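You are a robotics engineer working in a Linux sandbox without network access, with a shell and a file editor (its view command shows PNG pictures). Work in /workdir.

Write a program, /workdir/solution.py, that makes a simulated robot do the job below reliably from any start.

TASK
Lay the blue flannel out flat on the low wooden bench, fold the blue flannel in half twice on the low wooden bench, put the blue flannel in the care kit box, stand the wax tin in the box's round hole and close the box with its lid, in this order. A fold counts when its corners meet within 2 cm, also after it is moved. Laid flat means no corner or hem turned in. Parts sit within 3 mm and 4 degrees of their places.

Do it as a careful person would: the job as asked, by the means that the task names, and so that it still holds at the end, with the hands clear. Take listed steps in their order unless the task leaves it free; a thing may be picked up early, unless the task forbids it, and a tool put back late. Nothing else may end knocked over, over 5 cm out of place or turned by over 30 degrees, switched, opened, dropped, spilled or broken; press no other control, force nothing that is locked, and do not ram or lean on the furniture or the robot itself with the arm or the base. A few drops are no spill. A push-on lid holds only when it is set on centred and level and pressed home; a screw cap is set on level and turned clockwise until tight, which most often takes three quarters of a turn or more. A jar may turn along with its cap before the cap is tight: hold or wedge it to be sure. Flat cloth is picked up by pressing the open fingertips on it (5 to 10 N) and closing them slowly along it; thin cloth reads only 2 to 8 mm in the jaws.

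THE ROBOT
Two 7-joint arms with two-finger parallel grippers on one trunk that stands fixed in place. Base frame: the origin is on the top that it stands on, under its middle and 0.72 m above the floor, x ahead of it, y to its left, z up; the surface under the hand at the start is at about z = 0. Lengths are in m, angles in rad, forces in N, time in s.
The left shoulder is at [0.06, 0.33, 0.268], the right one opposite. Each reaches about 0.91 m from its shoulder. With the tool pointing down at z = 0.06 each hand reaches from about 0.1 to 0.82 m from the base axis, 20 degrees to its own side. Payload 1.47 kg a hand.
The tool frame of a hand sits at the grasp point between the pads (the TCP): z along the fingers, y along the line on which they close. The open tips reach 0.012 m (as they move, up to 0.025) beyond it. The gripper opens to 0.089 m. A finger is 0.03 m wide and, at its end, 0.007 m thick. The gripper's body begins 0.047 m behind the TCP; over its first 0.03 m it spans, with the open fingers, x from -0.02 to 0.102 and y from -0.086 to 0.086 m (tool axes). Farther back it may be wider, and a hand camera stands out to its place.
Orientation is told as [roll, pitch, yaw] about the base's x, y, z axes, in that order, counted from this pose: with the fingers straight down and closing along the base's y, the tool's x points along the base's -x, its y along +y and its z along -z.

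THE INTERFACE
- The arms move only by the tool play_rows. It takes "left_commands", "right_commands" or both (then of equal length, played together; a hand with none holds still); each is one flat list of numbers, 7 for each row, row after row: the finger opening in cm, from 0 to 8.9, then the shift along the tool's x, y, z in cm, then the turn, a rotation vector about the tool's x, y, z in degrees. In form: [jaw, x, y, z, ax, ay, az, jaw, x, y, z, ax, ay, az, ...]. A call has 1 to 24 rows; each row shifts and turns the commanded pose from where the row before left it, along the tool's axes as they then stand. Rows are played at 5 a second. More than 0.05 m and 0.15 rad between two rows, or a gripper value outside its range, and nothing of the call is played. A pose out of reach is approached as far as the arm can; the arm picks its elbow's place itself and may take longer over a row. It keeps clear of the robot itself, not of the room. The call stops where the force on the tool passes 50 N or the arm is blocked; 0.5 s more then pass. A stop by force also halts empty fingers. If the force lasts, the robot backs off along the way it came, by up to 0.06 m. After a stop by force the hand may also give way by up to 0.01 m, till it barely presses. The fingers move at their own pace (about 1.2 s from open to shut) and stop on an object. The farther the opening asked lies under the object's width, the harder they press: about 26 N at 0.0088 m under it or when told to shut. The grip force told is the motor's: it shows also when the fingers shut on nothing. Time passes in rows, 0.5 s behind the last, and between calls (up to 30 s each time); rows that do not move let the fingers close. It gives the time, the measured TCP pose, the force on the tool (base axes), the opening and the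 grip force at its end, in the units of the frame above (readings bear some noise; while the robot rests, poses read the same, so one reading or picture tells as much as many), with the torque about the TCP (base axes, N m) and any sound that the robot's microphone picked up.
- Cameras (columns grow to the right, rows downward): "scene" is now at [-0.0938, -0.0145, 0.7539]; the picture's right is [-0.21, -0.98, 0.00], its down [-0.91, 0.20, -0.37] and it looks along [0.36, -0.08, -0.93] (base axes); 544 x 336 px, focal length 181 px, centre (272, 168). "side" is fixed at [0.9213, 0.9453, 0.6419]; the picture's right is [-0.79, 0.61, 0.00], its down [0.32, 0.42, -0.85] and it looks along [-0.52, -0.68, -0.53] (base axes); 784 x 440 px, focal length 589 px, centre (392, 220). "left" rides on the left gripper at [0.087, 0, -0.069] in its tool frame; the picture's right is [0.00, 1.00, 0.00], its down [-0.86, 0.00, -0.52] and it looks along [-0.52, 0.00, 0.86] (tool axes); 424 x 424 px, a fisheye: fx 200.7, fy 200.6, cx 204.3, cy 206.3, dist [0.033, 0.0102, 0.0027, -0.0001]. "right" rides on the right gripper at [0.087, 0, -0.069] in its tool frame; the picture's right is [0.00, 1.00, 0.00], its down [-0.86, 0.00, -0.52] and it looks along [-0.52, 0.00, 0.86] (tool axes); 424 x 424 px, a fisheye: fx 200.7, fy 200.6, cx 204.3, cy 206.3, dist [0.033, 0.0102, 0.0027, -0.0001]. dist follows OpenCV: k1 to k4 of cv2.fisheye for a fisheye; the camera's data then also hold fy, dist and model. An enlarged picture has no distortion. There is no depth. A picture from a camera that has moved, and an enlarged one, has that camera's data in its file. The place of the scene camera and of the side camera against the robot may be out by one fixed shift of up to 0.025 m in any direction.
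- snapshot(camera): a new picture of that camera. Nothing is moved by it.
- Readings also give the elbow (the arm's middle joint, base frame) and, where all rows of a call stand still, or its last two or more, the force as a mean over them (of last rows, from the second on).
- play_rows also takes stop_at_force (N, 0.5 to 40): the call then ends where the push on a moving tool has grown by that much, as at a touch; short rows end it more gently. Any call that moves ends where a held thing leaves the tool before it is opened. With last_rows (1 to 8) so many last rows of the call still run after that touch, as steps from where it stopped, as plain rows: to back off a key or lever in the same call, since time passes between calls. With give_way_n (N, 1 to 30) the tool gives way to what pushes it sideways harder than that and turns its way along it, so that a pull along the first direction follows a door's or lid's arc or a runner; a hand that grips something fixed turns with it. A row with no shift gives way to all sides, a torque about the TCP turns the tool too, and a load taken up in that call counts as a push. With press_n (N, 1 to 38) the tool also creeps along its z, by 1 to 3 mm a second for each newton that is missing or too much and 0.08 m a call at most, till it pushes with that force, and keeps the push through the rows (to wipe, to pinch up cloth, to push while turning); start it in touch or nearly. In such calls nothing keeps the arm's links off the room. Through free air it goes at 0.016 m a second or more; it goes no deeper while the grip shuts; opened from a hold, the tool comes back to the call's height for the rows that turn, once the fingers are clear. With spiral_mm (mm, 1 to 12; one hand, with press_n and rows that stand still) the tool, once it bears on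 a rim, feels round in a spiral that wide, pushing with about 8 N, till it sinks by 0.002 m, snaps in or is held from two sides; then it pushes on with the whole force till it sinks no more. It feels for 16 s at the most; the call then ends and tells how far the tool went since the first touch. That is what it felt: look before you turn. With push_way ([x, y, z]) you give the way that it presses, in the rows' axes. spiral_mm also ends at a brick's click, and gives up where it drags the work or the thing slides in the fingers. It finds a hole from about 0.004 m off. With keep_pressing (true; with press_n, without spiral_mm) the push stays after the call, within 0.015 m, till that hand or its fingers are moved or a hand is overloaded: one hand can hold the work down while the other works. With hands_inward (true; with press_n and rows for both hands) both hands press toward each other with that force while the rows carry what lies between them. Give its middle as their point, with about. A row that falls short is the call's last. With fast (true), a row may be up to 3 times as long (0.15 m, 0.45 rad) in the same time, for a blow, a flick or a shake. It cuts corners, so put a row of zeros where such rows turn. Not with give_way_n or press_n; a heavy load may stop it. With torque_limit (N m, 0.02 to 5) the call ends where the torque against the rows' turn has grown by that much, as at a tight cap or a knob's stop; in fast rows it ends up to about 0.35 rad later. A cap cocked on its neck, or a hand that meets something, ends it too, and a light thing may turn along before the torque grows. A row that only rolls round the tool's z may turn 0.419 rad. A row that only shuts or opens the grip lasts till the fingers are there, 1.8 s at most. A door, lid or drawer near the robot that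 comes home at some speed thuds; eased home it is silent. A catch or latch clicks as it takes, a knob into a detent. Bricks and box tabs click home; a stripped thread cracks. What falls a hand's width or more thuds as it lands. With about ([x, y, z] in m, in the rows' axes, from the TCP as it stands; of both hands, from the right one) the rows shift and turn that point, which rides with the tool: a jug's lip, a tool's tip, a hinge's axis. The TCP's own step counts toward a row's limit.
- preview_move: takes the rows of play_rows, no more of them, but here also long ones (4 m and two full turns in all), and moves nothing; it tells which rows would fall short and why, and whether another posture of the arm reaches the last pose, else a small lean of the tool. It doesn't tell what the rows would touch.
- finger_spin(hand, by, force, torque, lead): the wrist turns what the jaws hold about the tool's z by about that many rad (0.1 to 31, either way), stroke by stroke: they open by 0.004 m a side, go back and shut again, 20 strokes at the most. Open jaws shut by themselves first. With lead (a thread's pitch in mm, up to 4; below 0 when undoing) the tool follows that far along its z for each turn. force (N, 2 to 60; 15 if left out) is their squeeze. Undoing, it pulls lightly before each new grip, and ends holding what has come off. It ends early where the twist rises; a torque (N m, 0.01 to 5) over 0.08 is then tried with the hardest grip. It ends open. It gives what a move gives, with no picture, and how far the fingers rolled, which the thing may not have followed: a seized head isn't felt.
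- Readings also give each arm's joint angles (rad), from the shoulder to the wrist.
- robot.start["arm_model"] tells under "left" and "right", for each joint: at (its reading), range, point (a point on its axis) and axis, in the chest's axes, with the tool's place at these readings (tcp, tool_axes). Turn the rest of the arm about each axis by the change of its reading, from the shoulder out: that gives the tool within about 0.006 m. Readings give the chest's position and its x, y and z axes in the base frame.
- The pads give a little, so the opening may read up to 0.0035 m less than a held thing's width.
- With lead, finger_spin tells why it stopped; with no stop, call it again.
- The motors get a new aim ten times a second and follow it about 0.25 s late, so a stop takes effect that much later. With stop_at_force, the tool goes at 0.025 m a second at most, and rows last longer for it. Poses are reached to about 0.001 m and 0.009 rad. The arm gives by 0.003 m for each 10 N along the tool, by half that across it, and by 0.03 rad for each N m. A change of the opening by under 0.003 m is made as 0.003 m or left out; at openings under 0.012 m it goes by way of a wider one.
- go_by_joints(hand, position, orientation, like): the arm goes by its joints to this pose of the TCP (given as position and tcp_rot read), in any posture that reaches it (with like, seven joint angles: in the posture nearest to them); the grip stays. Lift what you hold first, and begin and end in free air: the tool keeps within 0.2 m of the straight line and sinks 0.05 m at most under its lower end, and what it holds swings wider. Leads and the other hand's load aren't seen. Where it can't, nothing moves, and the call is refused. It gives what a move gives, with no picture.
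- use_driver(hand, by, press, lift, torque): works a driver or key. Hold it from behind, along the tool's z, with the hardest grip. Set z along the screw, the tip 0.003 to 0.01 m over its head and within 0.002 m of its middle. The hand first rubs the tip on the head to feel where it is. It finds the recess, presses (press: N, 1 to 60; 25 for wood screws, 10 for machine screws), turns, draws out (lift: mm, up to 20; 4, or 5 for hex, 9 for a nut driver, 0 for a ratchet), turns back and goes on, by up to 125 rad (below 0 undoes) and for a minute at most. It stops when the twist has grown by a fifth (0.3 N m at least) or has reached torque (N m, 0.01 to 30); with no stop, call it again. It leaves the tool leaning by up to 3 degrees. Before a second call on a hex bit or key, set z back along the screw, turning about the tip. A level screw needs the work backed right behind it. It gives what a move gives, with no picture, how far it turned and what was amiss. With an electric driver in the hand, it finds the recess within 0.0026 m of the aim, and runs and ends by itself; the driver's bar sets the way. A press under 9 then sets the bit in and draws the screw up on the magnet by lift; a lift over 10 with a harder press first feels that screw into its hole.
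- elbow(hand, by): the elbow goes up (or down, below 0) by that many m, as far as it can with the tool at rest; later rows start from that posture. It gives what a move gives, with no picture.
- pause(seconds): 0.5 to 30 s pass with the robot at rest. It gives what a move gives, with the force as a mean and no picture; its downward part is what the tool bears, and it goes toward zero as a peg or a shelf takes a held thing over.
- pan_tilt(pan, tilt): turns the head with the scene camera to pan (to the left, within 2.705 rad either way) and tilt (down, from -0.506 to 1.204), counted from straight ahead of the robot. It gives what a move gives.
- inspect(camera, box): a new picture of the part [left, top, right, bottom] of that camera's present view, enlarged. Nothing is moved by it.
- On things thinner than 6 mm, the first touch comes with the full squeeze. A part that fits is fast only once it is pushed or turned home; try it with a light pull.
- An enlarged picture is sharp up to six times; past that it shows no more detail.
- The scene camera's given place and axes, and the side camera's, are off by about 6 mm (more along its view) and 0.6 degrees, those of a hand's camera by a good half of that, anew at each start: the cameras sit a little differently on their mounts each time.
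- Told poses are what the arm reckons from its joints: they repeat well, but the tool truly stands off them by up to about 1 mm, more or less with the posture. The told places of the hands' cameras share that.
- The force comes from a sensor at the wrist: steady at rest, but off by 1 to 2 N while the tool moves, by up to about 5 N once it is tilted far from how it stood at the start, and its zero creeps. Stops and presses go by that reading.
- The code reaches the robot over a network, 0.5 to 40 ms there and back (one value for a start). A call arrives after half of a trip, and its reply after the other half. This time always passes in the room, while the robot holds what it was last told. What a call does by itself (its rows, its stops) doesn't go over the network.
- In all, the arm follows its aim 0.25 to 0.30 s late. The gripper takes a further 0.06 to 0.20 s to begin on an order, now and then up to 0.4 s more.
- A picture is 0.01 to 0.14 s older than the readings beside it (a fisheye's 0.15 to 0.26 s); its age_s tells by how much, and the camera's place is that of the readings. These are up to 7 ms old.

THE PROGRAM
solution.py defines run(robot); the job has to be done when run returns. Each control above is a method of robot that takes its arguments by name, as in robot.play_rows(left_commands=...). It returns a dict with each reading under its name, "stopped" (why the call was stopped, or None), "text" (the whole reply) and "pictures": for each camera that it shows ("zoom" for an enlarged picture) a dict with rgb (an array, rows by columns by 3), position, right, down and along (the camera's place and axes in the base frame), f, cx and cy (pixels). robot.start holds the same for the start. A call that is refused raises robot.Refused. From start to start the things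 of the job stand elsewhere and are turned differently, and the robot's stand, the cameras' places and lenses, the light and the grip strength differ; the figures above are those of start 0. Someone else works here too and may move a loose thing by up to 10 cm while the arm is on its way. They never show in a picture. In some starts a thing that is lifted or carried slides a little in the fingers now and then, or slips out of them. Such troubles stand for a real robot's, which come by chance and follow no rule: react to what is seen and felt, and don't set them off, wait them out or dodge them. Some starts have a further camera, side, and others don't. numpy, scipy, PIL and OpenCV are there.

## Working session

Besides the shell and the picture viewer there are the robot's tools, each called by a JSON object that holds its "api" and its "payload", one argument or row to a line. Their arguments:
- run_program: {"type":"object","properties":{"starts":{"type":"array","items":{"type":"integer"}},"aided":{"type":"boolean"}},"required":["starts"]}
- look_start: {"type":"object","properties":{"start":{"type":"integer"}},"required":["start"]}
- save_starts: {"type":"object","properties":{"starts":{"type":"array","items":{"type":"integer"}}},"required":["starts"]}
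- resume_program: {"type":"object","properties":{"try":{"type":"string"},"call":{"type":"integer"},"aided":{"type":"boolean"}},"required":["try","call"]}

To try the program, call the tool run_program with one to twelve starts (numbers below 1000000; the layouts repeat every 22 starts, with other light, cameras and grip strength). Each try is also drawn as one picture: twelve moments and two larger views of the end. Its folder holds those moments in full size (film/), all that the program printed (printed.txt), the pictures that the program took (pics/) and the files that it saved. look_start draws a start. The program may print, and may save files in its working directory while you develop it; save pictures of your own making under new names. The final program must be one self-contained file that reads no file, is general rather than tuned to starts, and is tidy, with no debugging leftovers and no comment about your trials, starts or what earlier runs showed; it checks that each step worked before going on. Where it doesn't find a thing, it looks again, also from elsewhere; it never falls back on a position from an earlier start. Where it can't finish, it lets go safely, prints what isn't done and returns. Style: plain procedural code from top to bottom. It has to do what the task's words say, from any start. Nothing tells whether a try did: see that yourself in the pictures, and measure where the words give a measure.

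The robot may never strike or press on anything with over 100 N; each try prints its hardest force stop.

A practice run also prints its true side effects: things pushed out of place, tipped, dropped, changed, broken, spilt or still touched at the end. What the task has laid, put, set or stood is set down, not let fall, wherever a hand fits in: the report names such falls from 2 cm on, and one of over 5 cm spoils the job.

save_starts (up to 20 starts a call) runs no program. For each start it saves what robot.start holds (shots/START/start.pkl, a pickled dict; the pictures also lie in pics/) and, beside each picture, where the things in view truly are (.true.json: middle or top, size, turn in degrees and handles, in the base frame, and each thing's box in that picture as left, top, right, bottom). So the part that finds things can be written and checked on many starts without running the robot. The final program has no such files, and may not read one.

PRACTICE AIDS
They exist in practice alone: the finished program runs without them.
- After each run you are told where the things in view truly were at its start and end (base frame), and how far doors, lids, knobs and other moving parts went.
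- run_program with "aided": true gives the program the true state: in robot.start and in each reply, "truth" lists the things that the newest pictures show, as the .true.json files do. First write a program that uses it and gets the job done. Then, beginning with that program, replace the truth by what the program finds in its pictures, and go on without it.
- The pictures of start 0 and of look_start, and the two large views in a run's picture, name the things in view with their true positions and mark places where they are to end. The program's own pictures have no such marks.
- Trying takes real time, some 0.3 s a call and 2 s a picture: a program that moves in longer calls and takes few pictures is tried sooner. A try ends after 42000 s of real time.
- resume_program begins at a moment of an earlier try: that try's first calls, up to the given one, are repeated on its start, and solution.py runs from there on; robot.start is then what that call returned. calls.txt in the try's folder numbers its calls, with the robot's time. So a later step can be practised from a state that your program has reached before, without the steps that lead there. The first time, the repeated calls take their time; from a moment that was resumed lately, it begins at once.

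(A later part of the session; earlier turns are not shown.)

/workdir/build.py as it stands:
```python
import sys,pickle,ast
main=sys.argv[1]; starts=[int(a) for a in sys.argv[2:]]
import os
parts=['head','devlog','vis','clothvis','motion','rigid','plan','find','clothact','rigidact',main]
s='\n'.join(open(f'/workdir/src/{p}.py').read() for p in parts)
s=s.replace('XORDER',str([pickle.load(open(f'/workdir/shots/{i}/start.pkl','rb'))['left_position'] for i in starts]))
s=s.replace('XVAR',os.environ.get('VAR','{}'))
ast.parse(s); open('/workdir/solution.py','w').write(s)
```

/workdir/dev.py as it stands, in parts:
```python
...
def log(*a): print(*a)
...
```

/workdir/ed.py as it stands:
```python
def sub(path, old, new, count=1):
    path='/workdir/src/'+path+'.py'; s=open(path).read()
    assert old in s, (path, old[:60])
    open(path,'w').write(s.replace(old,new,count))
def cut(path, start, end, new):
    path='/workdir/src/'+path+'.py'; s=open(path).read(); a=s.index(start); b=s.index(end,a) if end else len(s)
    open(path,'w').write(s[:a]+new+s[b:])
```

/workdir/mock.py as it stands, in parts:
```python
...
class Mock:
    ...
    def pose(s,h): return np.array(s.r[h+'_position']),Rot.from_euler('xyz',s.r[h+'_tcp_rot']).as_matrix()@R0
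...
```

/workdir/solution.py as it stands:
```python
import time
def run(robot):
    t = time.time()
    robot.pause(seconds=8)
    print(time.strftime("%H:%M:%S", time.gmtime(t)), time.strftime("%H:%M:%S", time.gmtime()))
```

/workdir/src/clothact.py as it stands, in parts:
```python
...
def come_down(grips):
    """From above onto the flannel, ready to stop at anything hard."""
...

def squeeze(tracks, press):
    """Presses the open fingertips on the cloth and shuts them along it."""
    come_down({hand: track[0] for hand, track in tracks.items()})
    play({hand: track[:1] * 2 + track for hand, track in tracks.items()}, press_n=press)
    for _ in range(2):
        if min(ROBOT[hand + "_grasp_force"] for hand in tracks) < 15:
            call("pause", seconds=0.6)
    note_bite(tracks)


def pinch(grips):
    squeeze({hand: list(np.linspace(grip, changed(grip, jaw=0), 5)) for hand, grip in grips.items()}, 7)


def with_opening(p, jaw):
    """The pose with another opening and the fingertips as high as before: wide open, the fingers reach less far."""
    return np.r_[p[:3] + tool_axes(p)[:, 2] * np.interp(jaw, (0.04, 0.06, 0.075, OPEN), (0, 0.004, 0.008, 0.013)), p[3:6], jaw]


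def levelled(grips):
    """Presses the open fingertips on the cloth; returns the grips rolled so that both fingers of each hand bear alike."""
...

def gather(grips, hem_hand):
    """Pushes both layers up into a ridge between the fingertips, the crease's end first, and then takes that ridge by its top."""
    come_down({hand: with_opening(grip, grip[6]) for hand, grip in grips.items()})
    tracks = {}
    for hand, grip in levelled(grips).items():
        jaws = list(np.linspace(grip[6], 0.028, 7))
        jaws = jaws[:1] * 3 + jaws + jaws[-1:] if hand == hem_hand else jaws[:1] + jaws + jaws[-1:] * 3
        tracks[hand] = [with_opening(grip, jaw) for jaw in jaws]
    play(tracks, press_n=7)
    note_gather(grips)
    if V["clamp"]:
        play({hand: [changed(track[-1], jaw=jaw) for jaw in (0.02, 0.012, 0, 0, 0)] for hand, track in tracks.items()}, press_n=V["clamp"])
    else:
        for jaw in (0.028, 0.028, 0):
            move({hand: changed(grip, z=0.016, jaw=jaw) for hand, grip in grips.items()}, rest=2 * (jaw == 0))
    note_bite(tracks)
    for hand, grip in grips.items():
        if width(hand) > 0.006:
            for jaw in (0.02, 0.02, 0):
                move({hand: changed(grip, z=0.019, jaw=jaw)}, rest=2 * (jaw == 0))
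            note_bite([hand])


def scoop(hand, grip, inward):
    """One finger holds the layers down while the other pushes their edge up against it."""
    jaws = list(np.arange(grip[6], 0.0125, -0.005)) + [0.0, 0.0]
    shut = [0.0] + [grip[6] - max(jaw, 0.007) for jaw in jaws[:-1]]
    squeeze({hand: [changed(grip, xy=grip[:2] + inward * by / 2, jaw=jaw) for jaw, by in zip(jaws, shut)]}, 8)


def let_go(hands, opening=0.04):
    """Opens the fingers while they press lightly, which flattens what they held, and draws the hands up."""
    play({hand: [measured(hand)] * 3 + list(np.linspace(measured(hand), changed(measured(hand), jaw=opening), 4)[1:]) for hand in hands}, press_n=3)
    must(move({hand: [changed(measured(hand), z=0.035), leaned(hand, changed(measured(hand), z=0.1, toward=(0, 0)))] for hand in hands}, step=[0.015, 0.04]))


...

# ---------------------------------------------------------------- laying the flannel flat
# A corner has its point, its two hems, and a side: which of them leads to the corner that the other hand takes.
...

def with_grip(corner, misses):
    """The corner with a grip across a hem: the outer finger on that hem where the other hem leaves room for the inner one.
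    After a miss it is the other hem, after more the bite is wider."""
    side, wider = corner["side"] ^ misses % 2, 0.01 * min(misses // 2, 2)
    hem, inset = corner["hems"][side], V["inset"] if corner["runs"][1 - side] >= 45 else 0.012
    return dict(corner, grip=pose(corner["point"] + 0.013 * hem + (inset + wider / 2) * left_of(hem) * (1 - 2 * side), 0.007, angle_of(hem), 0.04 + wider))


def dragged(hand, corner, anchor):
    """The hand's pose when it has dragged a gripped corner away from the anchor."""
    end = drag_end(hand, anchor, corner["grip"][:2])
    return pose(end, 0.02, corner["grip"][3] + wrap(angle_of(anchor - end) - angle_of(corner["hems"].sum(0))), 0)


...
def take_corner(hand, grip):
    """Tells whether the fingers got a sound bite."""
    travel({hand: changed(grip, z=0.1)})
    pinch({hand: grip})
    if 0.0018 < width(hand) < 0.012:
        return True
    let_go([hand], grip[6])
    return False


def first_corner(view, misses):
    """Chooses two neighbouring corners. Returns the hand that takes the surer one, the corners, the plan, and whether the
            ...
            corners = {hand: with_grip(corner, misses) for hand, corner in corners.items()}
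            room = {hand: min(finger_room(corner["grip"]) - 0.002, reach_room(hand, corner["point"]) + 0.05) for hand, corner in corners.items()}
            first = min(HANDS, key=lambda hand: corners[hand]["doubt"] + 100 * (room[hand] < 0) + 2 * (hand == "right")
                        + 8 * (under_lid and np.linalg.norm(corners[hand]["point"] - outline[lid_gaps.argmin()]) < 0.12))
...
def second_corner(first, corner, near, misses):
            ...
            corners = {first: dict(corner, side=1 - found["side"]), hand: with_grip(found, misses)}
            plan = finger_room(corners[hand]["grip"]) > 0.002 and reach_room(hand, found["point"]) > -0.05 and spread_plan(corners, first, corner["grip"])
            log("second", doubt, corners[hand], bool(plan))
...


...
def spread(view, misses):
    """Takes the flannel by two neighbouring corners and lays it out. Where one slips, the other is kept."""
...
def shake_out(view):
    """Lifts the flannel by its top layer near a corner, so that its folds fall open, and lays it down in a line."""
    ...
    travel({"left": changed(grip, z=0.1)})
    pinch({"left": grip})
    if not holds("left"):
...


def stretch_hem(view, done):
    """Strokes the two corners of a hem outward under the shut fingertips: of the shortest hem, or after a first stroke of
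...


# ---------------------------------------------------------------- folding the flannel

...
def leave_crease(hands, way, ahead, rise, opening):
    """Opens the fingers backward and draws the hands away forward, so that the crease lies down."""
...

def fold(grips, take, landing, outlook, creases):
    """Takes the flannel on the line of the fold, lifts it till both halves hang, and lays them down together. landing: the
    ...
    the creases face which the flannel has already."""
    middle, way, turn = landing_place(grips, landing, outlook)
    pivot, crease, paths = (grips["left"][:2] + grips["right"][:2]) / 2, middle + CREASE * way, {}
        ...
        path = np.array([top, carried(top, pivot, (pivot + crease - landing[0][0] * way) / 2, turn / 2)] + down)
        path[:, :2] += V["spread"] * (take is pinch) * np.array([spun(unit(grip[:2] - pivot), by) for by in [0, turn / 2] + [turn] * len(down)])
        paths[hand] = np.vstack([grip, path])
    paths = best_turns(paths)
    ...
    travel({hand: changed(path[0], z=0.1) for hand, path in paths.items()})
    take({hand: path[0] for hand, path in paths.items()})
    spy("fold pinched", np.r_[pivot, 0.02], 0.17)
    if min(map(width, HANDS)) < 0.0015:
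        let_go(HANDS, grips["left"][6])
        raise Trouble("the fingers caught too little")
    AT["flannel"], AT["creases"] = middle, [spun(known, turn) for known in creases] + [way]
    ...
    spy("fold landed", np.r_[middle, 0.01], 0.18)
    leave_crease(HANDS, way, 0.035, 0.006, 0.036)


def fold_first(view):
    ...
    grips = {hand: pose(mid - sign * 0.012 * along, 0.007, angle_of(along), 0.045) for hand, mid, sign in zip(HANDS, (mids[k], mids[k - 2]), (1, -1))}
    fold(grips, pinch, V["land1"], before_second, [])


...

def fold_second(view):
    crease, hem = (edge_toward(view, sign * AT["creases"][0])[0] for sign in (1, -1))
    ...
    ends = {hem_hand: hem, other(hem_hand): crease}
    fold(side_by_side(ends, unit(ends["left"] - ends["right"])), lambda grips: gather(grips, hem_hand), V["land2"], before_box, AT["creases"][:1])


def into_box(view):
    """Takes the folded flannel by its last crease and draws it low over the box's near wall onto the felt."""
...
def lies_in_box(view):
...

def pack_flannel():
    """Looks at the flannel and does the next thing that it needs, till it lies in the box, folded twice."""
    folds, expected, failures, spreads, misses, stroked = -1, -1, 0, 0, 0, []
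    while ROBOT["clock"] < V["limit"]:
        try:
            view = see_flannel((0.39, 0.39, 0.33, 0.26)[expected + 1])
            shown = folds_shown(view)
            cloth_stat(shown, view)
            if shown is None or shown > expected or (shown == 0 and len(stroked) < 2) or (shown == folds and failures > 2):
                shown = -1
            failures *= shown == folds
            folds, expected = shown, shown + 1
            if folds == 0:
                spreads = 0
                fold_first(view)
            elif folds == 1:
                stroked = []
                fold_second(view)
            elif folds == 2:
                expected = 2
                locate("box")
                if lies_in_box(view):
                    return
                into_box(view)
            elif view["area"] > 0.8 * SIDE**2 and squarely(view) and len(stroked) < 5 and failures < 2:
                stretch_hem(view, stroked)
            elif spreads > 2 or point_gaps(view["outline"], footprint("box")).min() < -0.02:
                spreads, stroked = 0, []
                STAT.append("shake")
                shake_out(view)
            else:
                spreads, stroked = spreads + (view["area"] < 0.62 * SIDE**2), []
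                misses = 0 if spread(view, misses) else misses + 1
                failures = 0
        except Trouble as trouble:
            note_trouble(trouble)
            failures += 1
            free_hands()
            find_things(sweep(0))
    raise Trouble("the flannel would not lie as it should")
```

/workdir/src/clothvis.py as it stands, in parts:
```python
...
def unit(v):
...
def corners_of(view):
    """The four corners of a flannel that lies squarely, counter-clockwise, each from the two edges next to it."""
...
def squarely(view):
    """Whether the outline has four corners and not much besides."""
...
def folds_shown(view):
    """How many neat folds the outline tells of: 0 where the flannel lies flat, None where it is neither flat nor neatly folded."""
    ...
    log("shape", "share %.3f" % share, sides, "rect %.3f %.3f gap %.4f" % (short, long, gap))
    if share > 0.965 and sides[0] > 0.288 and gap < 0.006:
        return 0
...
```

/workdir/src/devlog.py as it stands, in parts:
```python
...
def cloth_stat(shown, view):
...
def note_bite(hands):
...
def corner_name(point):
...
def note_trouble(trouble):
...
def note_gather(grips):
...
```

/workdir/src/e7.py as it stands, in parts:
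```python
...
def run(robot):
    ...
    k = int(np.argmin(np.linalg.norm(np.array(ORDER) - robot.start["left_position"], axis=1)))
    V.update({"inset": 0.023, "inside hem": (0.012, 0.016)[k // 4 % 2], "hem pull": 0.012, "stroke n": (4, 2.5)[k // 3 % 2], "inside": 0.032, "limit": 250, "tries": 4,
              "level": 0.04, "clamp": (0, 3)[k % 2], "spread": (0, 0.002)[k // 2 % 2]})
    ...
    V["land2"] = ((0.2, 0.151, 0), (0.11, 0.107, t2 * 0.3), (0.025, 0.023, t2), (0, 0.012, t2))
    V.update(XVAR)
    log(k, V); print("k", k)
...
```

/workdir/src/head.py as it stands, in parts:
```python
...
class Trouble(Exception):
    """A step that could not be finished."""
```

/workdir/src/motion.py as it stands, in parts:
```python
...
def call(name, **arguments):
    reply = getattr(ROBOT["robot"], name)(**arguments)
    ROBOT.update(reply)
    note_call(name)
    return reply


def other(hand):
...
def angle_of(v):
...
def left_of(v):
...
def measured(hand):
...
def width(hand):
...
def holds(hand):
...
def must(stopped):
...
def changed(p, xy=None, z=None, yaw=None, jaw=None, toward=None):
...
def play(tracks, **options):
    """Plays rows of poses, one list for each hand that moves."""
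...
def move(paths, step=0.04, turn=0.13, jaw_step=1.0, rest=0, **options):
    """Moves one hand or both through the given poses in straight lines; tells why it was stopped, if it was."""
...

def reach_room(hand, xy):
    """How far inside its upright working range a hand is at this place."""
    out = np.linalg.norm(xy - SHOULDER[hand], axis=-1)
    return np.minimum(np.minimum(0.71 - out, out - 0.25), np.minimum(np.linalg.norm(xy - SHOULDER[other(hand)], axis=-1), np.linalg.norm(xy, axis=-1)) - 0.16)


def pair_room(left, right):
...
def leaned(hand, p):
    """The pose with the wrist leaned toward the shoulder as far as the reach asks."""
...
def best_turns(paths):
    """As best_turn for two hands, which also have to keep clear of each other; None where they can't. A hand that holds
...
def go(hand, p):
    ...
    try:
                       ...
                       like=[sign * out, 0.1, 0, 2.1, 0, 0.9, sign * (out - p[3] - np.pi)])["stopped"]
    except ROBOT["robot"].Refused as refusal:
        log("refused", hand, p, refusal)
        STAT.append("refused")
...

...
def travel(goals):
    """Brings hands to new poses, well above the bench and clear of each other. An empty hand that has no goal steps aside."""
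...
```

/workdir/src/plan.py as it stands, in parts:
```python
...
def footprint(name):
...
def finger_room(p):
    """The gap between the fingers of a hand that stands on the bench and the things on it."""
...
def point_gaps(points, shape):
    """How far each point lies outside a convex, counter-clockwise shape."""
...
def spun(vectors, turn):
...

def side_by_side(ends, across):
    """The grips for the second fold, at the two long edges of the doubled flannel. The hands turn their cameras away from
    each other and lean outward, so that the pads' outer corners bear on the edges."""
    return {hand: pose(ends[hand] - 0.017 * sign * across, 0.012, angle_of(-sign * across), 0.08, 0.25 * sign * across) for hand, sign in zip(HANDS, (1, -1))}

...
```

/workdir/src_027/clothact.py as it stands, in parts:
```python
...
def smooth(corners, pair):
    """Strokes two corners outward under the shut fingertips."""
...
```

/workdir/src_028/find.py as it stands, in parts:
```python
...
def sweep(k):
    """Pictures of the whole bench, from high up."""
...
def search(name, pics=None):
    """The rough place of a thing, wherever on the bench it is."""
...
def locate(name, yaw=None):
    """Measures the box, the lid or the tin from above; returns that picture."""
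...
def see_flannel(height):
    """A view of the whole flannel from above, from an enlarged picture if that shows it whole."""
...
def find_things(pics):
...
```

```bash
cd /workdir && cat folderr.py; python3 folderr.py 028; python3 folderr.py 029; python3 tops.py 5 360 028_0:130:175 028_7:240:282 029_0:170:216 029_4:185:226 029_6:150:190
```

```text
# signed errors of first folds: folderr.py 028
exec(open('/workdir/dev.py').read())
import re,ast
for d in sorted(glob.glob(f'runs/{sys.argv[1]}_start*'),key=lambda d:int(d.split('start')[1])):
    flat=None
    for l in open(d+'/log.txt'):
        m=re.search(r'seen (\w+) true (\[\[.*\]\])',l)
        if not m: continue
        oc=np.array(ast.literal_eval(m[2]))
        if flat is not None:
            pairs=min(([(0,1),(3,2)],[(0,3),(1,2)]),key=lambda ps:sum(np.linalg.norm(oc[a]-oc[b]) for a,b in ps))
            if max(np.linalg.norm(oc[a]-oc[b]) for a,b in pairs)<.05:
                if sum(oc[a,2]-oc[b,2] for a,b in pairs)<0: pairs=[(b,a) for a,b in pairs]
                along=unit(oc[pairs[0][0],:2]-oc[pairs[1][0],:2]); n=left_of(along)
                ev=[e for e in events(d) if abs(e['clock']-float(l[1:7]))<.3 and etruth(e,'blue flannel')]
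                c=np.array(etruth(ev[-1],'blue flannel')['centre'][:2]); n*=np.sign(n@(oc[:,:2].mean(0)-c))
                print(d[9:],l[1:7],'top beyond bottom',[round(1000*(oc[a,:2]-oc[b,:2])@n) for a,b in pairs],'outward',[round(s*1000*(oc[a,:2]-oc[b,:2])@along) for s,(a,b) in zip((1,-1),pairs)],'z',[(int(oc[a,2]*1000),int(oc[b,2]*1000)) for a,b in pairs],'flat z',(flat[:,2]*1000).astype(int))
        flat=oc if m[1]=='0' else None
start0  173.3 top beyond bottom [17, 2] outward [18, -5] z [(14, 1), (3, 1)] flat z [ 5  2  1 13]
start1  170.2 top beyond bottom [5, -4] outward [5, -6] z [(9, 5), (6, 5)] flat z [1 2 1 1]
start4  185.7 top beyond bottom [3, 2] outward [6, -7] z [(8, 5), (5, 4)] flat z [1 2 1 1]
start5  224.7 top beyond bottom [3, 2] outward [7, -3] z [(11, 1), (9, 4)] flat z [2 2 1 9]
start6  335.3 top beyond bottom [7, 9] outward [-5, 4] z [(5, 2), (4, 1)] flat z [1 1 3 2]
start7  279.9 top beyond bottom [-6, 11] outward [-15, 6] z [(15, 1), (1, 1)] flat z [ 4  2  1 14]
start10  207.4 top beyond bottom [3, 3] outward [-1, 2] z [(6, 5), (7, 5)] flat z [1 1 1 1]
start11  166.1 top beyond bottom [-1, 8] outward [-5, 7] z [(3, 1), (1, 1)] flat z [3 2 1 2]
start11  403.1 top beyond bottom [1, 9] outward [-3, 5] z [(3, 1), (1, 1)] flat z [1 3 1 1]
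start0  214.4 top beyond bottom [-1, 4] outward [-13, 5] z [(11, 1), (1, 1)] flat z [7 1 1 8]
start4  224.0 top beyond bottom [1, 13] outward [-3, 8] z [(2, 1), (2, 1)] flat z [1 2 1 1]
start6  185.6 top beyond bottom [2, 7] outward [-4, 2] z [(6, 1), (1, 1)] flat z [2 2 1 3]
```

View /tmp/a.png

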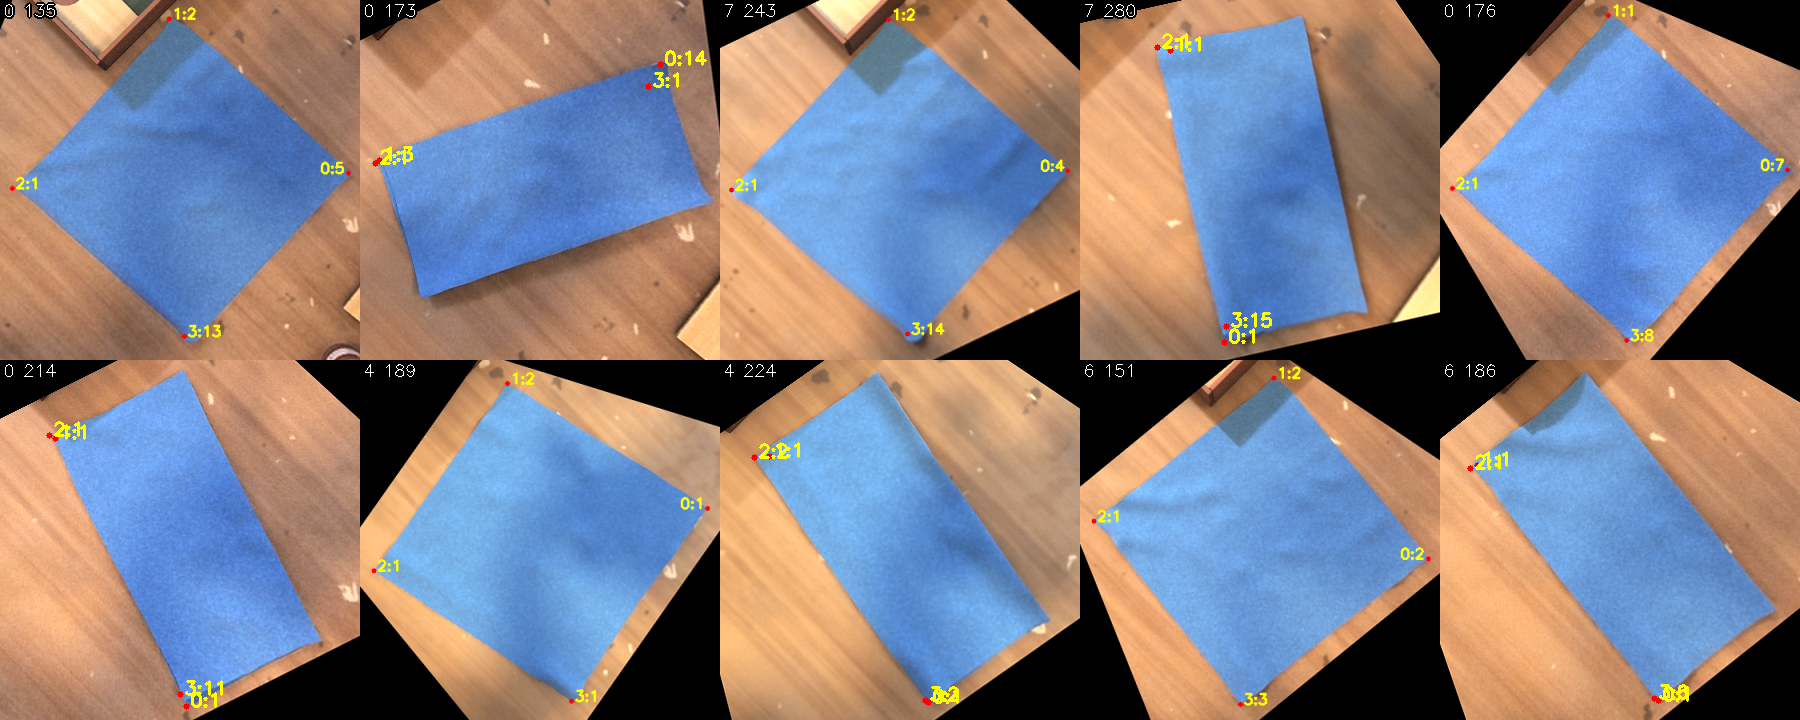

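```bash
cd /workdir && cat > strokez.py <<'E'
exec(open('/workdir/dev.py').read())
import re,ast
for n in sys.argv[1:]:
  for d in sorted(glob.glob(f'runs/{n}_start*'),key=lambda d:int(d.split('start')[1])):
    seen=[]
    for l in open(d+'/log.txt'):
        m=re.search(r'seen (\w+) true (\[\[.*\]\]) ([\d.]+)',l)
        if m: seen.append((float(l[1:7]),np.array(ast.literal_eval(m[2])),float(m[3])))
    mv=[]
    for l in open(d+'/moves.txt'):
        m=re.findall(r'[lr] \[([^\]]*)\]',l)
        if len(m)==2: mv.append((float(l.split()[0]),[np.array(x.split(),float) for x in m]))
    for (t0,a,o0),(t1,b,o1) in zip(seen,seen[1:]):
        if o0>.8 and o1>.8 and t1-t0<30:
            low=[p for t,p in mv if t0<t<t1 and p[0][2]<.012 and p[1][2]<.012]
            if not low: continue
            out=[]
            for h in (0,1):
                k=np.linalg.norm(a[:,:2]-low[0][h][:2],axis=1).argmin(); way=unit(low[-1][h][:2]-low[0][h][:2])
                out.append('c%d z%2.0f>%2.0f moved%3.0f finger%3.0f past%3.0f'%(k,a[k,2]*1000,b[k,2]*1000,1000*np.linalg.norm(b[k,:2]-a[k,:2]),1000*np.linalg.norm(low[-1][h][:2]-low[0][h][:2]),1000*(low[-1][h][:2]-b[k,:2])@way))
            print(d[5:].replace('start',''),'%3.0f'%t0,' | '.join(out),(a[:,2]*1000).round().astype(int),(b[:,2]*1000).round().astype(int))
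E
python3 strokez.py 028 029
```

```text
028_0 112 c2 z 1> 1 moved 35 finger 52 past -3 | c1 z 2> 2 moved 47 finger 53 past-11 [ 5  2  1 13] [ 5  2  1 13]
028_1 108 c2 z 1> 1 moved 29 finger 33 past-12 | c1 z 2> 2 moved 28 finger 33 past  3 [1 2 1 1] [1 2 1 1]
028_4 106 c2 z 1> 1 moved 32 finger 42 past  0 | c1 z 2> 2 moved 20 finger 43 past 19 [3 2 1 4] [3 2 1 3]
028_4 126 c3 z 3> 1 moved  9 finger  6 past-13 | c0 z 3> 1 moved  5 finger 30 past 17 [3 2 1 3] [1 2 1 1]
028_5 116 c2 z 1> 1 moved 36 finger 39 past -8 | c1 z 2> 2 moved 24 finger 40 past 29 [ 2  2  1 15] [ 2  2  1 15]
028_5 138 c3 z15> 9 moved 30 finger  0 past  0 | c0 z 2> 2 moved 27 finger  0 past  0 [ 2  2  1 15] [2 2 1 9]
028_6 119 c2 z 5> 3 moved 43 finger 64 past  2 | c1 z 2> 2 moved 24 finger 32 past -7 [1 2 5 1] [1 2 3 1]
028_6 138 c1 z 2> 2 moved 26 finger  0 past  0 | c0 z 1> 1 moved 28 finger 29 past-13 [1 2 3 1] [1 2 3 1]
028_6 223 c2 z 4> 2 moved 24 finger 37 past 28 | c1 z 1> 1 moved 27 finger 39 past -6 [1 1 4 2] [1 1 2 2]
028_6 243 c3 z 2> 2 moved 17 finger 35 past 21 | c0 z 1> 1 moved 11 finger 19 past -6 [1 1 2 2] [1 1 3 2]
028_7 113 c2 z 1> 1 moved 50 finger 66 past  1 | c1 z 2> 2 moved 35 finger 66 past 26 [ 4  2  1 15] [ 4  2  1 14]
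028_7 138 c2 z 1> 1 moved 16 finger 31 past -0 | c1 z 2> 3 moved 24 finger 34 past 27 [ 4  2  1 14] [ 4  3  1 14]
028_7 222 c2 z 1> 1 moved 45 finger 54 past -8 | c1 z 3> 2 moved  8 finger  8 past-16 [ 4  3  1 13] [ 4  2  1 14]
028_8 336 c1 z 4> 3 moved 36 finger 43 past 14 | c0 z 8> 6 moved 27 finger 43 past  4 [8 4 5 1] [6 3 5 1]
028_8 354 c1 z 3> 4 moved 30 finger 35 past 42 | c0 z 6> 1 moved 30 finger 34 past-10 [6 3 5 1] [1 4 5 1]
028_10 120 c1 z 1> 1 moved 21 finger 35 past  7 | c0 z 1> 1 moved 18 finger 25 past-11 [1 1 1 1] [1 1 1 1]
028_10 143 c2 z 1> 1 moved 12 finger 31 past  9 | c3 z 1> 1 moved 19 finger 25 past -6 [1 1 1 1] [1 1 1 1]
028_11 108 c2 z 1> 1 moved 24 finger 39 past  4 | c1 z 2> 2 moved 29 finger 37 past -8 [2 2 1 3] [3 2 1 2]
028_11 326 c2 z 2> 1 moved 19 finger 38 past  5 | c1 z 2> 3 moved 15 finger 21 past -9 [1 2 2 2] [1 3 1 1]
028_11 346 c3 z 1> 1 moved  4 finger  9 past-10 | c0 z 1> 1 moved 13 finger 30 past  2 [1 3 1 1] [1 3 1 1]
029_0  91 c2 z 1> 1 moved 65 finger 79 past-15 | c1 z 2> 2 moved 52 finger 80 past 92 [6 2 1 5] [5 2 1 5]
029_0 112 c3 z 5> 8 moved 47 finger  0 past  0 | c0 z 5> 6 moved 53 finger  0 past  0 [5 2 1 5] [6 2 1 8]
029_0 132 c2 z 1> 1 moved 26 finger  0 past  0 | c1 z 2> 2 moved 46 finger  0 past  0 [6 2 1 8] [6 2 1 8]
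029_0 155 c2 z 1> 1 moved 14 finger 50 past 23 | c1 z 2> 1 moved 16 finger 48 past  6 [6 2 1 8] [7 1 1 8]
029_1 102 c3 z 1> 1 moved 64 finger  0 past  0 | c0 z 1> 1 moved 60 finger  0 past  0 [1 2 1 1] [1 2 1 1]
029_1 122 c2 z 1> 1 moved 43 finger 63 past 93 | c1 z 2> 2 moved 43 finger 64 past -8 [1 2 1 1] [1 2 1 1]
029_1 142 c2 z 1> 1 moved 38 finger 61 past 84 | c1 z 2> 2 moved 31 finger 61 past  1 [1 2 1 1] [1 2 1 1]
029_1 162 c2 z 1> 1 moved 55 finger 60 past  1 | c1 z 2> 1 moved 61 finger 61 past 80 [1 2 1 1] [1 1 1 1]
029_1 185 c3 z 1> 1 moved 44 finger 56 past 73 | c0 z 1> 1 moved 42 finger 62 past -8 [1 1 1 1] [1 1 1 1]
029_4 149 c2 z 1> 1 moved 25 finger 49 past -7 | c1 z 2> 2 moved 21 finger 50 past 31 [1 2 1 1] [1 2 1 1]
029_4 169 c3 z 1> 1 moved 31 finger  0 past  0 | c0 z 1> 1 moved 30 finger  0 past  0 [1 2 1 1] [1 2 1 1]
029_5 100 c2 z 1> 1 moved 46 finger 57 past-21 | c1 z 2> 2 moved 52 finger 57 past 63 [2 2 1 2] [2 2 1 2]
029_5 119 c2 z 1> 1 moved 28 finger 44 past -5 | c3 z 2> 3 moved 34 finger 45 past 32 [2 2 1 2] [2 2 1 3]
029_5 141 c2 z 1> 1 moved 47 finger 53 past-13 | c1 z 2> 2 moved 44 finger 47 past 57 [2 2 1 3] [2 2 1 3]
029_5 161 c1 z 2> 4 moved  8 finger 20 past-23 | c0 z 2> 4 moved 12 finger 64 past 22 [2 2 1 3] [4 4 1 3]
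029_5 182 c1 z 4> 2 moved  1 finger 12 past-22 | c0 z 4> 4 moved  7 finger 51 past 23 [4 4 1 3] [4 2 1 3]
029_6 112 c2 z 3> 1 moved 21 finger 73 past 41 | c1 z 2> 2 moved 52 finger 74 past -6 [3 2 3 2] [3 2 1 3]
029_6 132 c3 z 3> 3 moved  6 finger 11 past-25 | c0 z 3> 2 moved  4 finger 44 past 14 [3 2 1 3] [2 2 1 3]
029_7 161 c2 z 1> 1 moved 20 finger 57 past  2 | c1 z 1> 1 moved 18 finger 58 past 42 [1 1 1 6] [1 1 1 5]
029_8 152 c2 z 1> 1 moved 11 finger 50 past 24 | c1 z 2> 2 moved 20 finger 49 past  1 [1 2 1 1] [1 2 1 1]
029_10 169 c2 z 6> 5 moved 37 finger 65 past 66 | c1 z 1> 1 moved 44 finger 46 past-13 [1 1 6 7] [1 1 5 7]
029_10 188 c3 z 7> 5 moved 76 finger 64 past 90 | c0 z 1> 1 moved 64 finger 64 past  1 [1 1 5 7] [1 1 3 5]
029_10 207 c3 z 5> 5 moved 59 finger 62 past 81 | c0 z 1>-11 moved 52 finger 62 past 12 [1 1 3 5] [-11   1   3   5]
029_11  96 c2 z 1> 1 moved 34 finger 54 past 40 | c1 z 2> 2 moved 43 finger 53 past-16 [2 2 1 4] [2 2 1 3]
029_11 116 c1 z 2> 2 moved  6 finger 43 past 15 | c0 z 2> 2 moved  4 finger 11 past-22 [2 2 1 3] [2 2 1 4]
029_11 134 c1 z 2> 2 moved  5 finger 46 past 14 | c0 z 2> 2 moved  1 finger  8 past-22 [2 2 1 4] [2 2 1 4]
029_11 152 c1 z 2> 2 moved  3 finger 44 past 12 | c0 z 2> 2 moved  1 finger  7 past-23 [2 2 1 4] [2 2 1 3]
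029_11 170 c1 z 2> 2 moved  6 finger 45 past 18 | c0 z 2> 2 moved  2 finger  8 past-23 [2 2 1 3] [2 2 1 4]
```

```bash
cd /workdir && cp -r src src_029 && cat > /tmp/p1.py <<'E'
import sys; sys.path.insert(0,'/workdir')
from ed import *
cut('clothact','def squeeze(','def with_opening','''def squeeze(tracks, press):
    """Presses the open fingertips on the cloth and shuts them along it."""
    play({hand: track[:1] * 2 + track for hand, track in tracks.items()}, press_n=press)
    for _ in range(2):
        if min(ROBOT[hand + "_grasp_force"] for hand in tracks) < 15:
            call("pause", seconds=0.6)
    note_bite(tracks)


def pinch(hand, grip):
    come_down({hand: grip})
    squeeze({hand: list(np.linspace(grip, changed(grip, jaw=0), 5))}, 7)


''')
cut('clothact','def gather(','def scoop','''def gather(grips, late):
    """Pushes the flannel up into a ridge between the fingertips of both hands; the late hand, if any, follows the other."""
    come_down({hand: with_opening(grip, grip[6]) for hand, grip in grips.items()})
    tracks = {}
    for hand, grip in (levelled(grips) if late or V["level1"] else grips).items():
        jaws = list(np.arange(grip[6], 0.011, -0.009)) + [0.0]
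        jaws = jaws[:1] * 2 + jaws if hand == late else jaws + jaws[-1:] * 2 * bool(late)
        tracks[hand] = [with_opening(grip, jaw) for jaw in jaws]
    squeeze(tracks, 7)
    note_gather(grips)


''')
sub('clothact','''    squeeze({hand: [changed(grip, xy=grip[:2] + inward''','''    come_down({hand: grip})
    squeeze({hand: [changed(grip, xy=grip[:2] + inward''')
cut('clothact','def let_go(','# ---------------------------------------------------------------- laying','''def let_go(hands, opening=0.04, press=3):
    """Opens the fingers while they press, which flattens what they held, and draws the hands up."""
    jaws = [0, 0, 0, *np.linspace(0.0133, opening, round(opening / 0.013))]
    play({hand: [with_opening(measured(hand), jaw) for jaw in jaws] for hand in hands}, press_n=press)
    must(move({hand: [changed(measured(hand), z=0.035), leaned(hand, changed(measured(hand), z=0.1, toward=(0, 0)))] for hand in hands}, step=[0.015, 0.04]))


def free_hands():
    """Sets down whatever the hands hold, opens them and raises them."""
    for hand in HANDS[::-1]:
        if holds(hand) and not holds(other(hand)):
            move({hand: changed(measured(hand), z=0.007)}, step=0.02, stop_at_force=5)
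        if JAW[hand] < width(hand) + 0.001 and JAW[hand] < 0.04:
            move({hand: changed(measured(hand), jaw=width(hand) + 0.025)}, rest=2)
        if measured(hand)[2] < 0.09:
            move({hand: leaned(hand, changed(measured(hand), z=0.12, toward=(0, 0)))}, step=0.02, stop_at_force=20)


''')
cut('clothact','def with_grip(','def dragged','''def with_grip(corner, misses):
    """The corner with a grip across a hem, the outer finger just off the cloth and the inner one clear of folds. After a
    miss it is the other hem, after more the bite is wider."""
    side, wider = corner["side"], 0.01 * min(misses // 2, 2)
    side ^= int(corner["runs"][1 - side] < min(40, corner["runs"][side])) ^ misses % 2
    hem = corner["hems"][side]
    return dict(corner, grip=pose(corner["point"] + 0.013 * hem + (V["inset"] + wider / 2) * left_of(hem) * (1 - 2 * side), 0.007, angle_of(hem), 0.04 + wider))


''')
sub('clothact','''    pinch({hand: grip})
    if 0.0018 < width(hand) < 0.012:''','''    pinch(hand, grip)
    if 0.0018 < width(hand) < 0.0078:''')
sub('clothact','pinch({"left": grip})','pinch("left", grip)')
sub('clothact','reach_room(hand, corner["point"]) + 0.05)','reach_room(hand, corner["point"], 0.04) + 0.02)')
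sub('clothact','2 * (hand == "right")','3.5 * (hand == "right")')
sub('clothact','reach_room(hand, found["point"]) > -0.05','reach_room(hand, found["point"], 0.04) > -0.02')
cut('clothact','def stretch_hem(','# ---------------------------------------------------------------- folding','''def smooth(view, done):
    """Strokes two opposite corners outward under the shut fingertips, each while the other hand holds the flannel down.
    done holds the diagonals that have been stroked; they take turns, the shorter one first."""
    corners = corners_of(view)
    diagonals = corners[:2] - corners[2:]
    lengths = np.linalg.norm(diagonals, axis=1)
    k = np.abs(diagonals @ done[-1]).argmin() if done else lengths.argmin()
    done.append(diagonals[k])
    ends, paths = max(corners[[[k, k + 2], [k + 2, k]]], key=lambda ends: pair_room(*ends)), {}
    for hand, (end, far) in zip(HANDS, (ends, ends[::-1])):
        out, slack = unit(end - far), max(SIDE * 2**0.5 - lengths[k], 0)
        stops = [leaned(hand, pose(end + by * out, 0.007, angle_of(out) + np.pi / 2, 0)) for by in np.arange(-0.1, slack - 0.003, 0.002)]
        free = np.cumprod([finger_room(p) > 0.002 and reach_room(hand, p[:2], 0.06) > -0.005 for p in stops]).sum()
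        paths[hand] = [stops[min(free - 1, 39)], stops[free - 1]] if free else None
    paths = all(paths.values()) and best_turns(paths)
    if not paths:
        raise Trouble("the corners can't be stroked")
    STAT.append("diag%.0f " % (1000 * lengths[k]) + "/".join("%s%s:%.0f" % (h[0], corner_name(e), 1000 * np.linalg.norm(paths[h][1, :2] - paths[h][0, :2])) for h, e in zip(HANDS, ends)))
    travel({hand: leaned(hand, changed(path[0], z=0.08)) for hand, path in paths.items()})
    come_down({hand: path[0] for hand, path in paths.items()})
    play({hand: [path[0]] * wait + list(np.linspace(path[0], path[1], 7)) + [path[1]] * (11 - wait) for (hand, path), wait in zip(paths.items(), (3, 9))}, press_n=V["stroke n"])
    must(move({hand: [changed(measured(hand), z=0.04), leaned(hand, changed(measured(hand), z=0.1, jaw=0.04))] for hand in HANDS}))


''')
cut('clothact','def fold(grips','    middle, way, turn = landing_place','''def fold(grips, late, bite, tip, outlook, creases):
    """Takes the flannel on the line of the fold, lifts it till both halves hang, and lays them down together with the
    hands tipped forward. bite: the least and most that the fingers have to hold. creases: the ways that the creases face
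    which the flannel has already."""
    opening = grips["left"][6]
    hang = (SIDE - opening) / 2
    landing = ((hang + 0.08, hang + 0.029, 0), (hang - 0.01, hang - 0.015, 0.3 * tip), (0.025, 0.019 + bite[0], tip), (0, 0.008 + bite[0], tip))
''')
sub('clothact','''        path[:, :2] += V["spread"] * (take is pinch) * np.array([spun(unit(grip[:2] - pivot), by) for by in [0, turn / 2] + [turn] * len(down)])
''','')
sub('clothact','''    take({hand: path[0] for hand, path in paths.items()})''','''    gather({hand: path[0] for hand, path in paths.items()}, late)''')
sub('clothact','''    if min(map(width, HANDS)) < 0.0015:
        let_go(HANDS, grips["left"][6])
        raise Trouble("the fingers caught too little")''','''    if not all(bite[0] < width(hand) < bite[1] for hand in HANDS):
        let_go(HANDS, opening, 7)
        raise Trouble("the fingers got a poor bite")''')
sub('clothact','leave_crease(HANDS, way, 0.035, 0.006, 0.036)','leave_crease(HANDS, way, opening / 2 + 0.013, 0.006, 0.036)')
sub('clothact','fold(grips, pinch, V["land1"], before_second, [])','fold(grips, None, (0.0015, 0.008), 0.35, before_second, [])')
sub('clothact','def fold_second(view):','def fold_second(view, failures):')
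sub('clothact','''    fold(side_by_side(ends, unit(ends["left"] - ends["right"])), lambda grips: gather(grips, hem_hand), V["land2"], before_box, AT["creases"][:1])''',
'''    opening = V["openings"][failures % 3]
    STAT.append("hem %s open%.0f" % (hem_hand[0], 1000 * opening))
    fold(side_by_side(ends, unit(ends["left"] - ends["right"]), opening), hem_hand, (0.0034, 0.0062), 0.55, before_box, AT["creases"][:1])''')
cut('clothact','def pack_flannel',None,'''def pack_flannel():
    """Looks at the flannel and does the next thing that it needs, till it lies in the box, folded twice."""
    folds, expected, failures, spreads, misses, stroked, upset = -1, -1, 0, 0, 0, [], False
    while ROBOT["clock"] < V["limit"] + 60 * (expected == 2):
        try:
            if upset:
                free_hands()
                find_things(sweep(0))
            view, upset = see_flannel((0.39, 0.39, 0.33, 0.26)[expected + 1]), False
            shown = folds_shown(view)
            cloth_stat(shown, view)
            if shown is None or shown > expected or (shown == 0 and len(stroked) < 2) or (shown == folds and failures > 3):
                shown = -1
            failures *= shown == folds
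            folds, expected = shown, shown + 1
            if folds == 0:
                spreads = 0
                fold_first(view)
            elif folds == 1:
                stroked = []
                fold_second(view, failures)
            elif folds == 2:
                expected = 2
                locate("box")
                if lies_in_box(view):
                    return
                into_box(view)
            elif view["area"] > 0.8 * SIDE**2 and squarely(view) and len(stroked) < 4 and failures < 2:
                smooth(view, stroked)
            elif spreads > 2 or point_gaps(view["outline"], footprint("box")).min() < -0.02:
                spreads, stroked = 0, []
                STAT.append("shake")
                shake_out(view)
            else:
                spreads, stroked = spreads + (view["area"] < 0.62 * SIDE**2), []
                misses = 0 if spread(view, misses) else misses + 1
                failures = 0
        except Trouble as trouble:
            note_trouble(trouble)
            failures, upset = failures + 1, True
    raise Trouble("the flannel would not lie as it should")
''')
sub('plan','def side_by_side(ends, across):','def side_by_side(ends, across, opening=0.06):')
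sub('plan','angle_of(-sign * across), 0.08, 0.25','angle_of(-sign * across), opening, 0.25')
sub('motion','''def reach_room(hand, xy):
    """How far inside its upright working range a hand is at this place."""''','''def reach_room(hand, xy, leaning=0.0):
    """How far inside its working range a hand is at this place: upright, or reaching that much farther by leaning."""''')
sub('motion','np.minimum(0.71 - out,','np.minimum(0.71 + leaning - out,')
sub('motion','''    reply = getattr(ROBOT["robot"], name)(**arguments)
''','''    try:
        reply = getattr(ROBOT["robot"], name)(**arguments)
    except ROBOT["robot"].Refused as refusal:
        raise Trouble("refused: %s" % refusal)
''')
sub('motion','''    except ROBOT["robot"].Refused as refusal:
        log("refused"''','''    except Trouble as refusal:
        log("refused"''')
sub('clothvis','share > 0.965 and sides[0] > 0.288','share > 0.975 and sides[0] > 0.285')
cut('e7','    V.update({"inset"','    V.update(XVAR)','''    V.update({"inset": (0.012, 0.015)[k // 6 % 2], "stroke n": (4, 6)[k // 3 % 2], "inside": 0.032, "limit": 330, "tries": 4, "level": 0.04, "level1": k % 2,
              "openings": np.roll((0.05, 0.065, 0.08), -k)})
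''')
E
python3 /tmp/p1.py && python3 build.py e7 0 1 2 3 4 5 6 7 8 9 10 11 && cat mock.py | head -150
```

```text
"""Kinematic stand-in for the robot with a crude renderer: lets all code paths run and checks row limits."""
import sys,pickle,numpy as np,glob,json,os,cv2
from scipy.spatial.transform import Rotation as Rot
R0=np.diag([-1.,1,-1])
rng=np.random.default_rng(0)
TEX=1+0.12*cv2.GaussianBlur(rng.normal(size=(1600,1600)),(0,0),2)*5
def H(a): return np.array([np.cos(a),np.sin(a)])
def rect(c,yaw,a,b): u,v=H(yaw)*a/2,H(yaw+np.pi/2)*b/2; return np.array([u+v,v-u,-u-v,u-v])+c[:2]
class Mock:
    class Refused(Exception): pass
    def __init__(s,i):
        s.start=pickle.load(open(f'/workdir/shots/{i}/start.pkl','rb')); th={}
        for f in glob.glob(f'/workdir/shots/{i}/pics/*.true.json'):
            for t in json.load(open(f))['things']: th[t['name']]=t
        s.r={k:v for k,v in s.start.items() if k!='pictures'}
        s.box=np.r_[np.array(th['care kit box inside']['top'][:2])+[-.0248,.0248],np.pi/4,0]
        s.lid=np.r_[th['maple box lid']['centre'][:2],np.radians(th['maple box lid']['yaw']),0]; s.tin=np.r_[th['red wax tin']['centre'][:2],0,0]
        oc=np.array(th['blue flannel']['own_corners'])[:,:2]; d=oc[2]-oc[3]; n=np.array([d[1],-d[0]])/np.linalg.norm(d)*0.13
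        s.cloth=np.array([oc[3]+n,oc[2]+n,oc[2],oc[3]]); s.own=None; s.held=None; s.cam=s.start['pictures']['left']; s.tell(); s.start['truth']=s.r['truth']; s.start['pictures']={}
    def tell(s):
        oc=np.c_[s.cloth if s.own is None else s.own,[0]*4]
        s.r['truth']=[dict(name='blue flannel',own_corners=oc.tolist(),centre=[*s.cloth.mean(0),0],top_z=.01,lies_open=.99)]+[dict(name=n,centre=[*p[:2],p[3]],yaw=np.degrees(p[2]),tilt=0) for n,p in(('care kit box',s.box),('maple box lid',s.lid),('red wax tin',s.tin))]
    def pose(s,h): return np.array(s.r[h+'_position']),Rot.from_euler('xyz',s.r[h+'_tcp_rot']).as_matrix()@R0
    def play_rows(s,fast=False,**k):
        s.r['stopped']=None
        for h in('left','right'):
            if h+'_commands' not in k: continue
            rows=np.array(k[h+'_commands']).reshape(-1,7); assert len(rows)<=24
            p,R=s.pose(h); q=list(s.r[h+'_joint angles']); sh=np.array([.06,.33 if h=='left' else -.33]); q[2]=0
            for r in rows:
                m=3 if fast else 1
                assert np.linalg.norm(r[1:4])<=5*m and np.radians(np.linalg.norm(r[4:]))<=.15*m and 0<=r[0]<=8.9,r
                a0=np.arctan2(*(p[:2]-sh)[::-1]); dp=R@r[1:4]/100; p=p+dp;R=R@Rot.from_rotvec(r[4:],degrees=True).as_matrix()
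                q[6]+=(-np.radians(r[6])-(np.arctan2(*(p[:2]-sh)[::-1])-a0))*(1 if h=='left' else -1)
                w=p-0.0*R[:,2]-0.3*R[:,2]; d=np.linalg.norm([np.linalg.norm(w[:2]-sh)-0.076,w[2]-0.321])
                if d>0.655 or abs(q[6])>3.05: print('  !! out of range',h,p.round(3),round(d,3),round(q[6],2))
                if h=='left':
                    if s.held is not None: s.held+=[dp[0],dp[1],-np.radians(r[6]),dp[2]]
                    if r[0]>0.1: s.held=None
                    elif s.held is None:
                        for t in(s.tin,s.lid):
                            if np.linalg.norm(t[:2]-p[:2])<.01 and p[2]<t[3]+.05: s.held=t
            if k.get('stop_at_force') in (3,4) and h=='left':
                dz=(0.053 if s.held is s.lid else 0.018 if s.held is s.tin else 0.048 if s.lid[3]>0.02 else 0.037)+0.025-p[2]; p=p+[0,0,dz]
                if s.held is not None: s.held[3]+=dz
            s.r[h+'_position']=list(p);s.r[h+'_tcp_rot']=list(Rot.from_matrix(R@R0).as_euler('xyz'));s.r[h+'_joint angles']=q
            s.r[h+'_grip_width']=max(rows[-1,0]/100,.0025) if s.held is None or h=='right' else (.051 if s.held is s.tin else .02);s.r[h+'_grasp_force']=25
        s.r['clock']+=len(rows)*.2+.5
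        return dict(s.r,pictures={})
    def go_by_joints(s,hand,position,orientation,like):
        p0,R0_=s.pose(hand); s.r['stopped']=None; s.r[hand+'_joint angles']=list(like); s.r[hand+'_position']=list(position); s.r[hand+'_tcp_rot']=list(orientation); s.r['clock']+=1.5
        p,R=s.pose(hand); sh=np.array([.06,.33 if hand=='left' else -.33]); w=p-0.3*R[:,2]; d=np.linalg.norm([np.linalg.norm(w[:2]-sh)-0.076,w[2]-0.321])
        if d>0.655 or abs(like[6])>3.05: print('  !! joints out of range',hand,p.round(3),round(d,3),round(like[6],2))
        if hand=='left' and s.held is not None: s.held+=[*(p-p0)[:2],np.arctan2(R[1,0],R[0,0])-np.arctan2(R0_[1,0],R0_[0,0]),(p-p0)[2]]
        return dict(s.r,pictures={})
    def pause(s,seconds): return dict(s.r,pictures={})
    def camera(s,h):
        p,R=s.pose(h); al=np.array([-.52,0,.854]); return dict(s.cam,position=p+R@[.087,0,-.069],right=R[:,1],along=R@al,down=R@np.cross(al,[0,1,0]))
    def render(s,c):
        eye,d=s.g['rays'](c,np.stack(np.meshgrid(np.arange(424.),np.arange(424.)),-1),np.zeros(6)); d[...,2]=np.minimum(d[...,2],-1e-3)
        at=lambda z:(eye+d*((z-eye[2])/d[...,2:]))[...,:2]
        def loc(p,z): q=at(z+p[3])-p[:2]; return q@H(p[2]),q@H(p[2]+np.pi/2)
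        ij=((at(0)+.5)*1000).astype(int)%1600; im=TEX[ij[...,0],ij[...,1]][...,None]*np.array([160,120,90.])
        u,v=loc(s.box,.005); ins=(abs(u)<.106)&(abs(v)<.141); im[ins]=(65,80,65); im[ins&(v>.065)]=(130,75,55)
        u,v=loc(s.box,.015); im[(abs(u)<.106)&(abs(v-.103)<.038)&(np.hypot(u,v-.1)>.027)]=(225,185,115)
        q=at(.002); e=np.roll(s.cloth,-1,0)-s.cloth; cr=np.array([e[k,0]*(q[...,1]-s.cloth[k,1])-e[k,1]*(q[...,0]-s.cloth[k,0]) for k in range(4)])
        im[(cr>0).all(0)|(cr<0).all(0)]=(70,120,190)
        for z in np.linspace(0.005,.044,12):
            u,v=loc(s.box,z); o=np.maximum(abs(u)-.106,abs(v)-.141); im[(o<0)&(o>-.006)]=(130,75,55)
        u,v=loc(s.tin,.032); im[np.hypot(u,v)<.026]=(150,140,135); im[np.hypot(u,v)<.0205]=(110,100,97)
        u,v=loc(s.lid,.01); im[(abs(u)<.106)&(abs(v)<.141)]=(225,185,115)
        u,v=loc(s.lid,.025); im[np.hypot(u,v)<.01]=(170,120,20)
        s.tell(); return dict(c,rgb=np.clip(cv2.GaussianBlur(im,(0,0),.7),0,255).astype(np.uint8))
    def snapshot(s,camera): p=s.render(s.camera(camera)); return dict(s.r,pictures={camera:p})
    def inspect(s,camera,box):
        assert min(box)>=0 and max(box)<=424,box
        c=s.camera(camera); _,d=s.g['rays'](c,np.array([[(box[0]+box[2])/2,(box[1]+box[3])/2]]),np.zeros(6)); al=d[0]; ri=np.cross(c['down'],al); ri/=np.linalg.norm(ri)
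        p=s.render(dict(position=c['position'],along=al,right=ri,down=np.cross(al,ri),f=212/np.tan((box[2]-box[0])/400),cx=212,cy=212)); return dict(s.r,pictures={'zoom':p})
def hook(g,m):
    def after(name,f):
        o=g[name]
        def w(*a,**k): r=o(*a,**k); f(r,*a); m.tell(); return r
        g[name]=w
    AT=g['AT']; ang=g['angle_of']
    def sp(r,plan): m.cloth=rect(plan['centre'],ang(plan['along']),.296,.28)
    def st(r,*a): m.cloth=rect(m.cloth.mean(0),ang(m.cloth[0]-m.cloth[1]),.296,.296)
    def fo(r,grips,take,*a): m.cloth=rect(AT['flannel'],ang(AT['creases'][-1]),.148,.296 if take is g['pinch'] else .15)
    def bo(r,*a): m.cloth=rect(m.box[:2]+.035*H(-np.pi/4),m.box[2],.15,.15)
    after('lay_out',sp); after('fold',fo); after('into_box',bo); after('stretch_hem',st)
    o=g['second_corner']
    def sc(first,corner,near,bite):
        p=corner['point']; d=(near-p)/np.linalg.norm(near-p); n=np.array([-d[1],d[0]])*(1-2*corner['side'])*.12
        m.cloth=np.array([p,p+.26*d,p+.26*d+n,p+n]); m.tell(); return o(first,corner,near,bite)
    g['second_corner']=sc
if __name__=='__main__':
    for i in sys.argv[1:]:
        os.makedirs('/tmp/mock'+i,exist_ok=True);os.chdir('/tmp/mock'+i)
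        if os.path.exists('log.txt'): os.remove('log.txt')
        g={};exec(compile(open('/workdir/solution.py').read(),'/workdir/solution.py','exec'),g);m=Mock(int(i));m.g=g;hook(g,m);g['run'](m);print(i,*g['STAT'])
```

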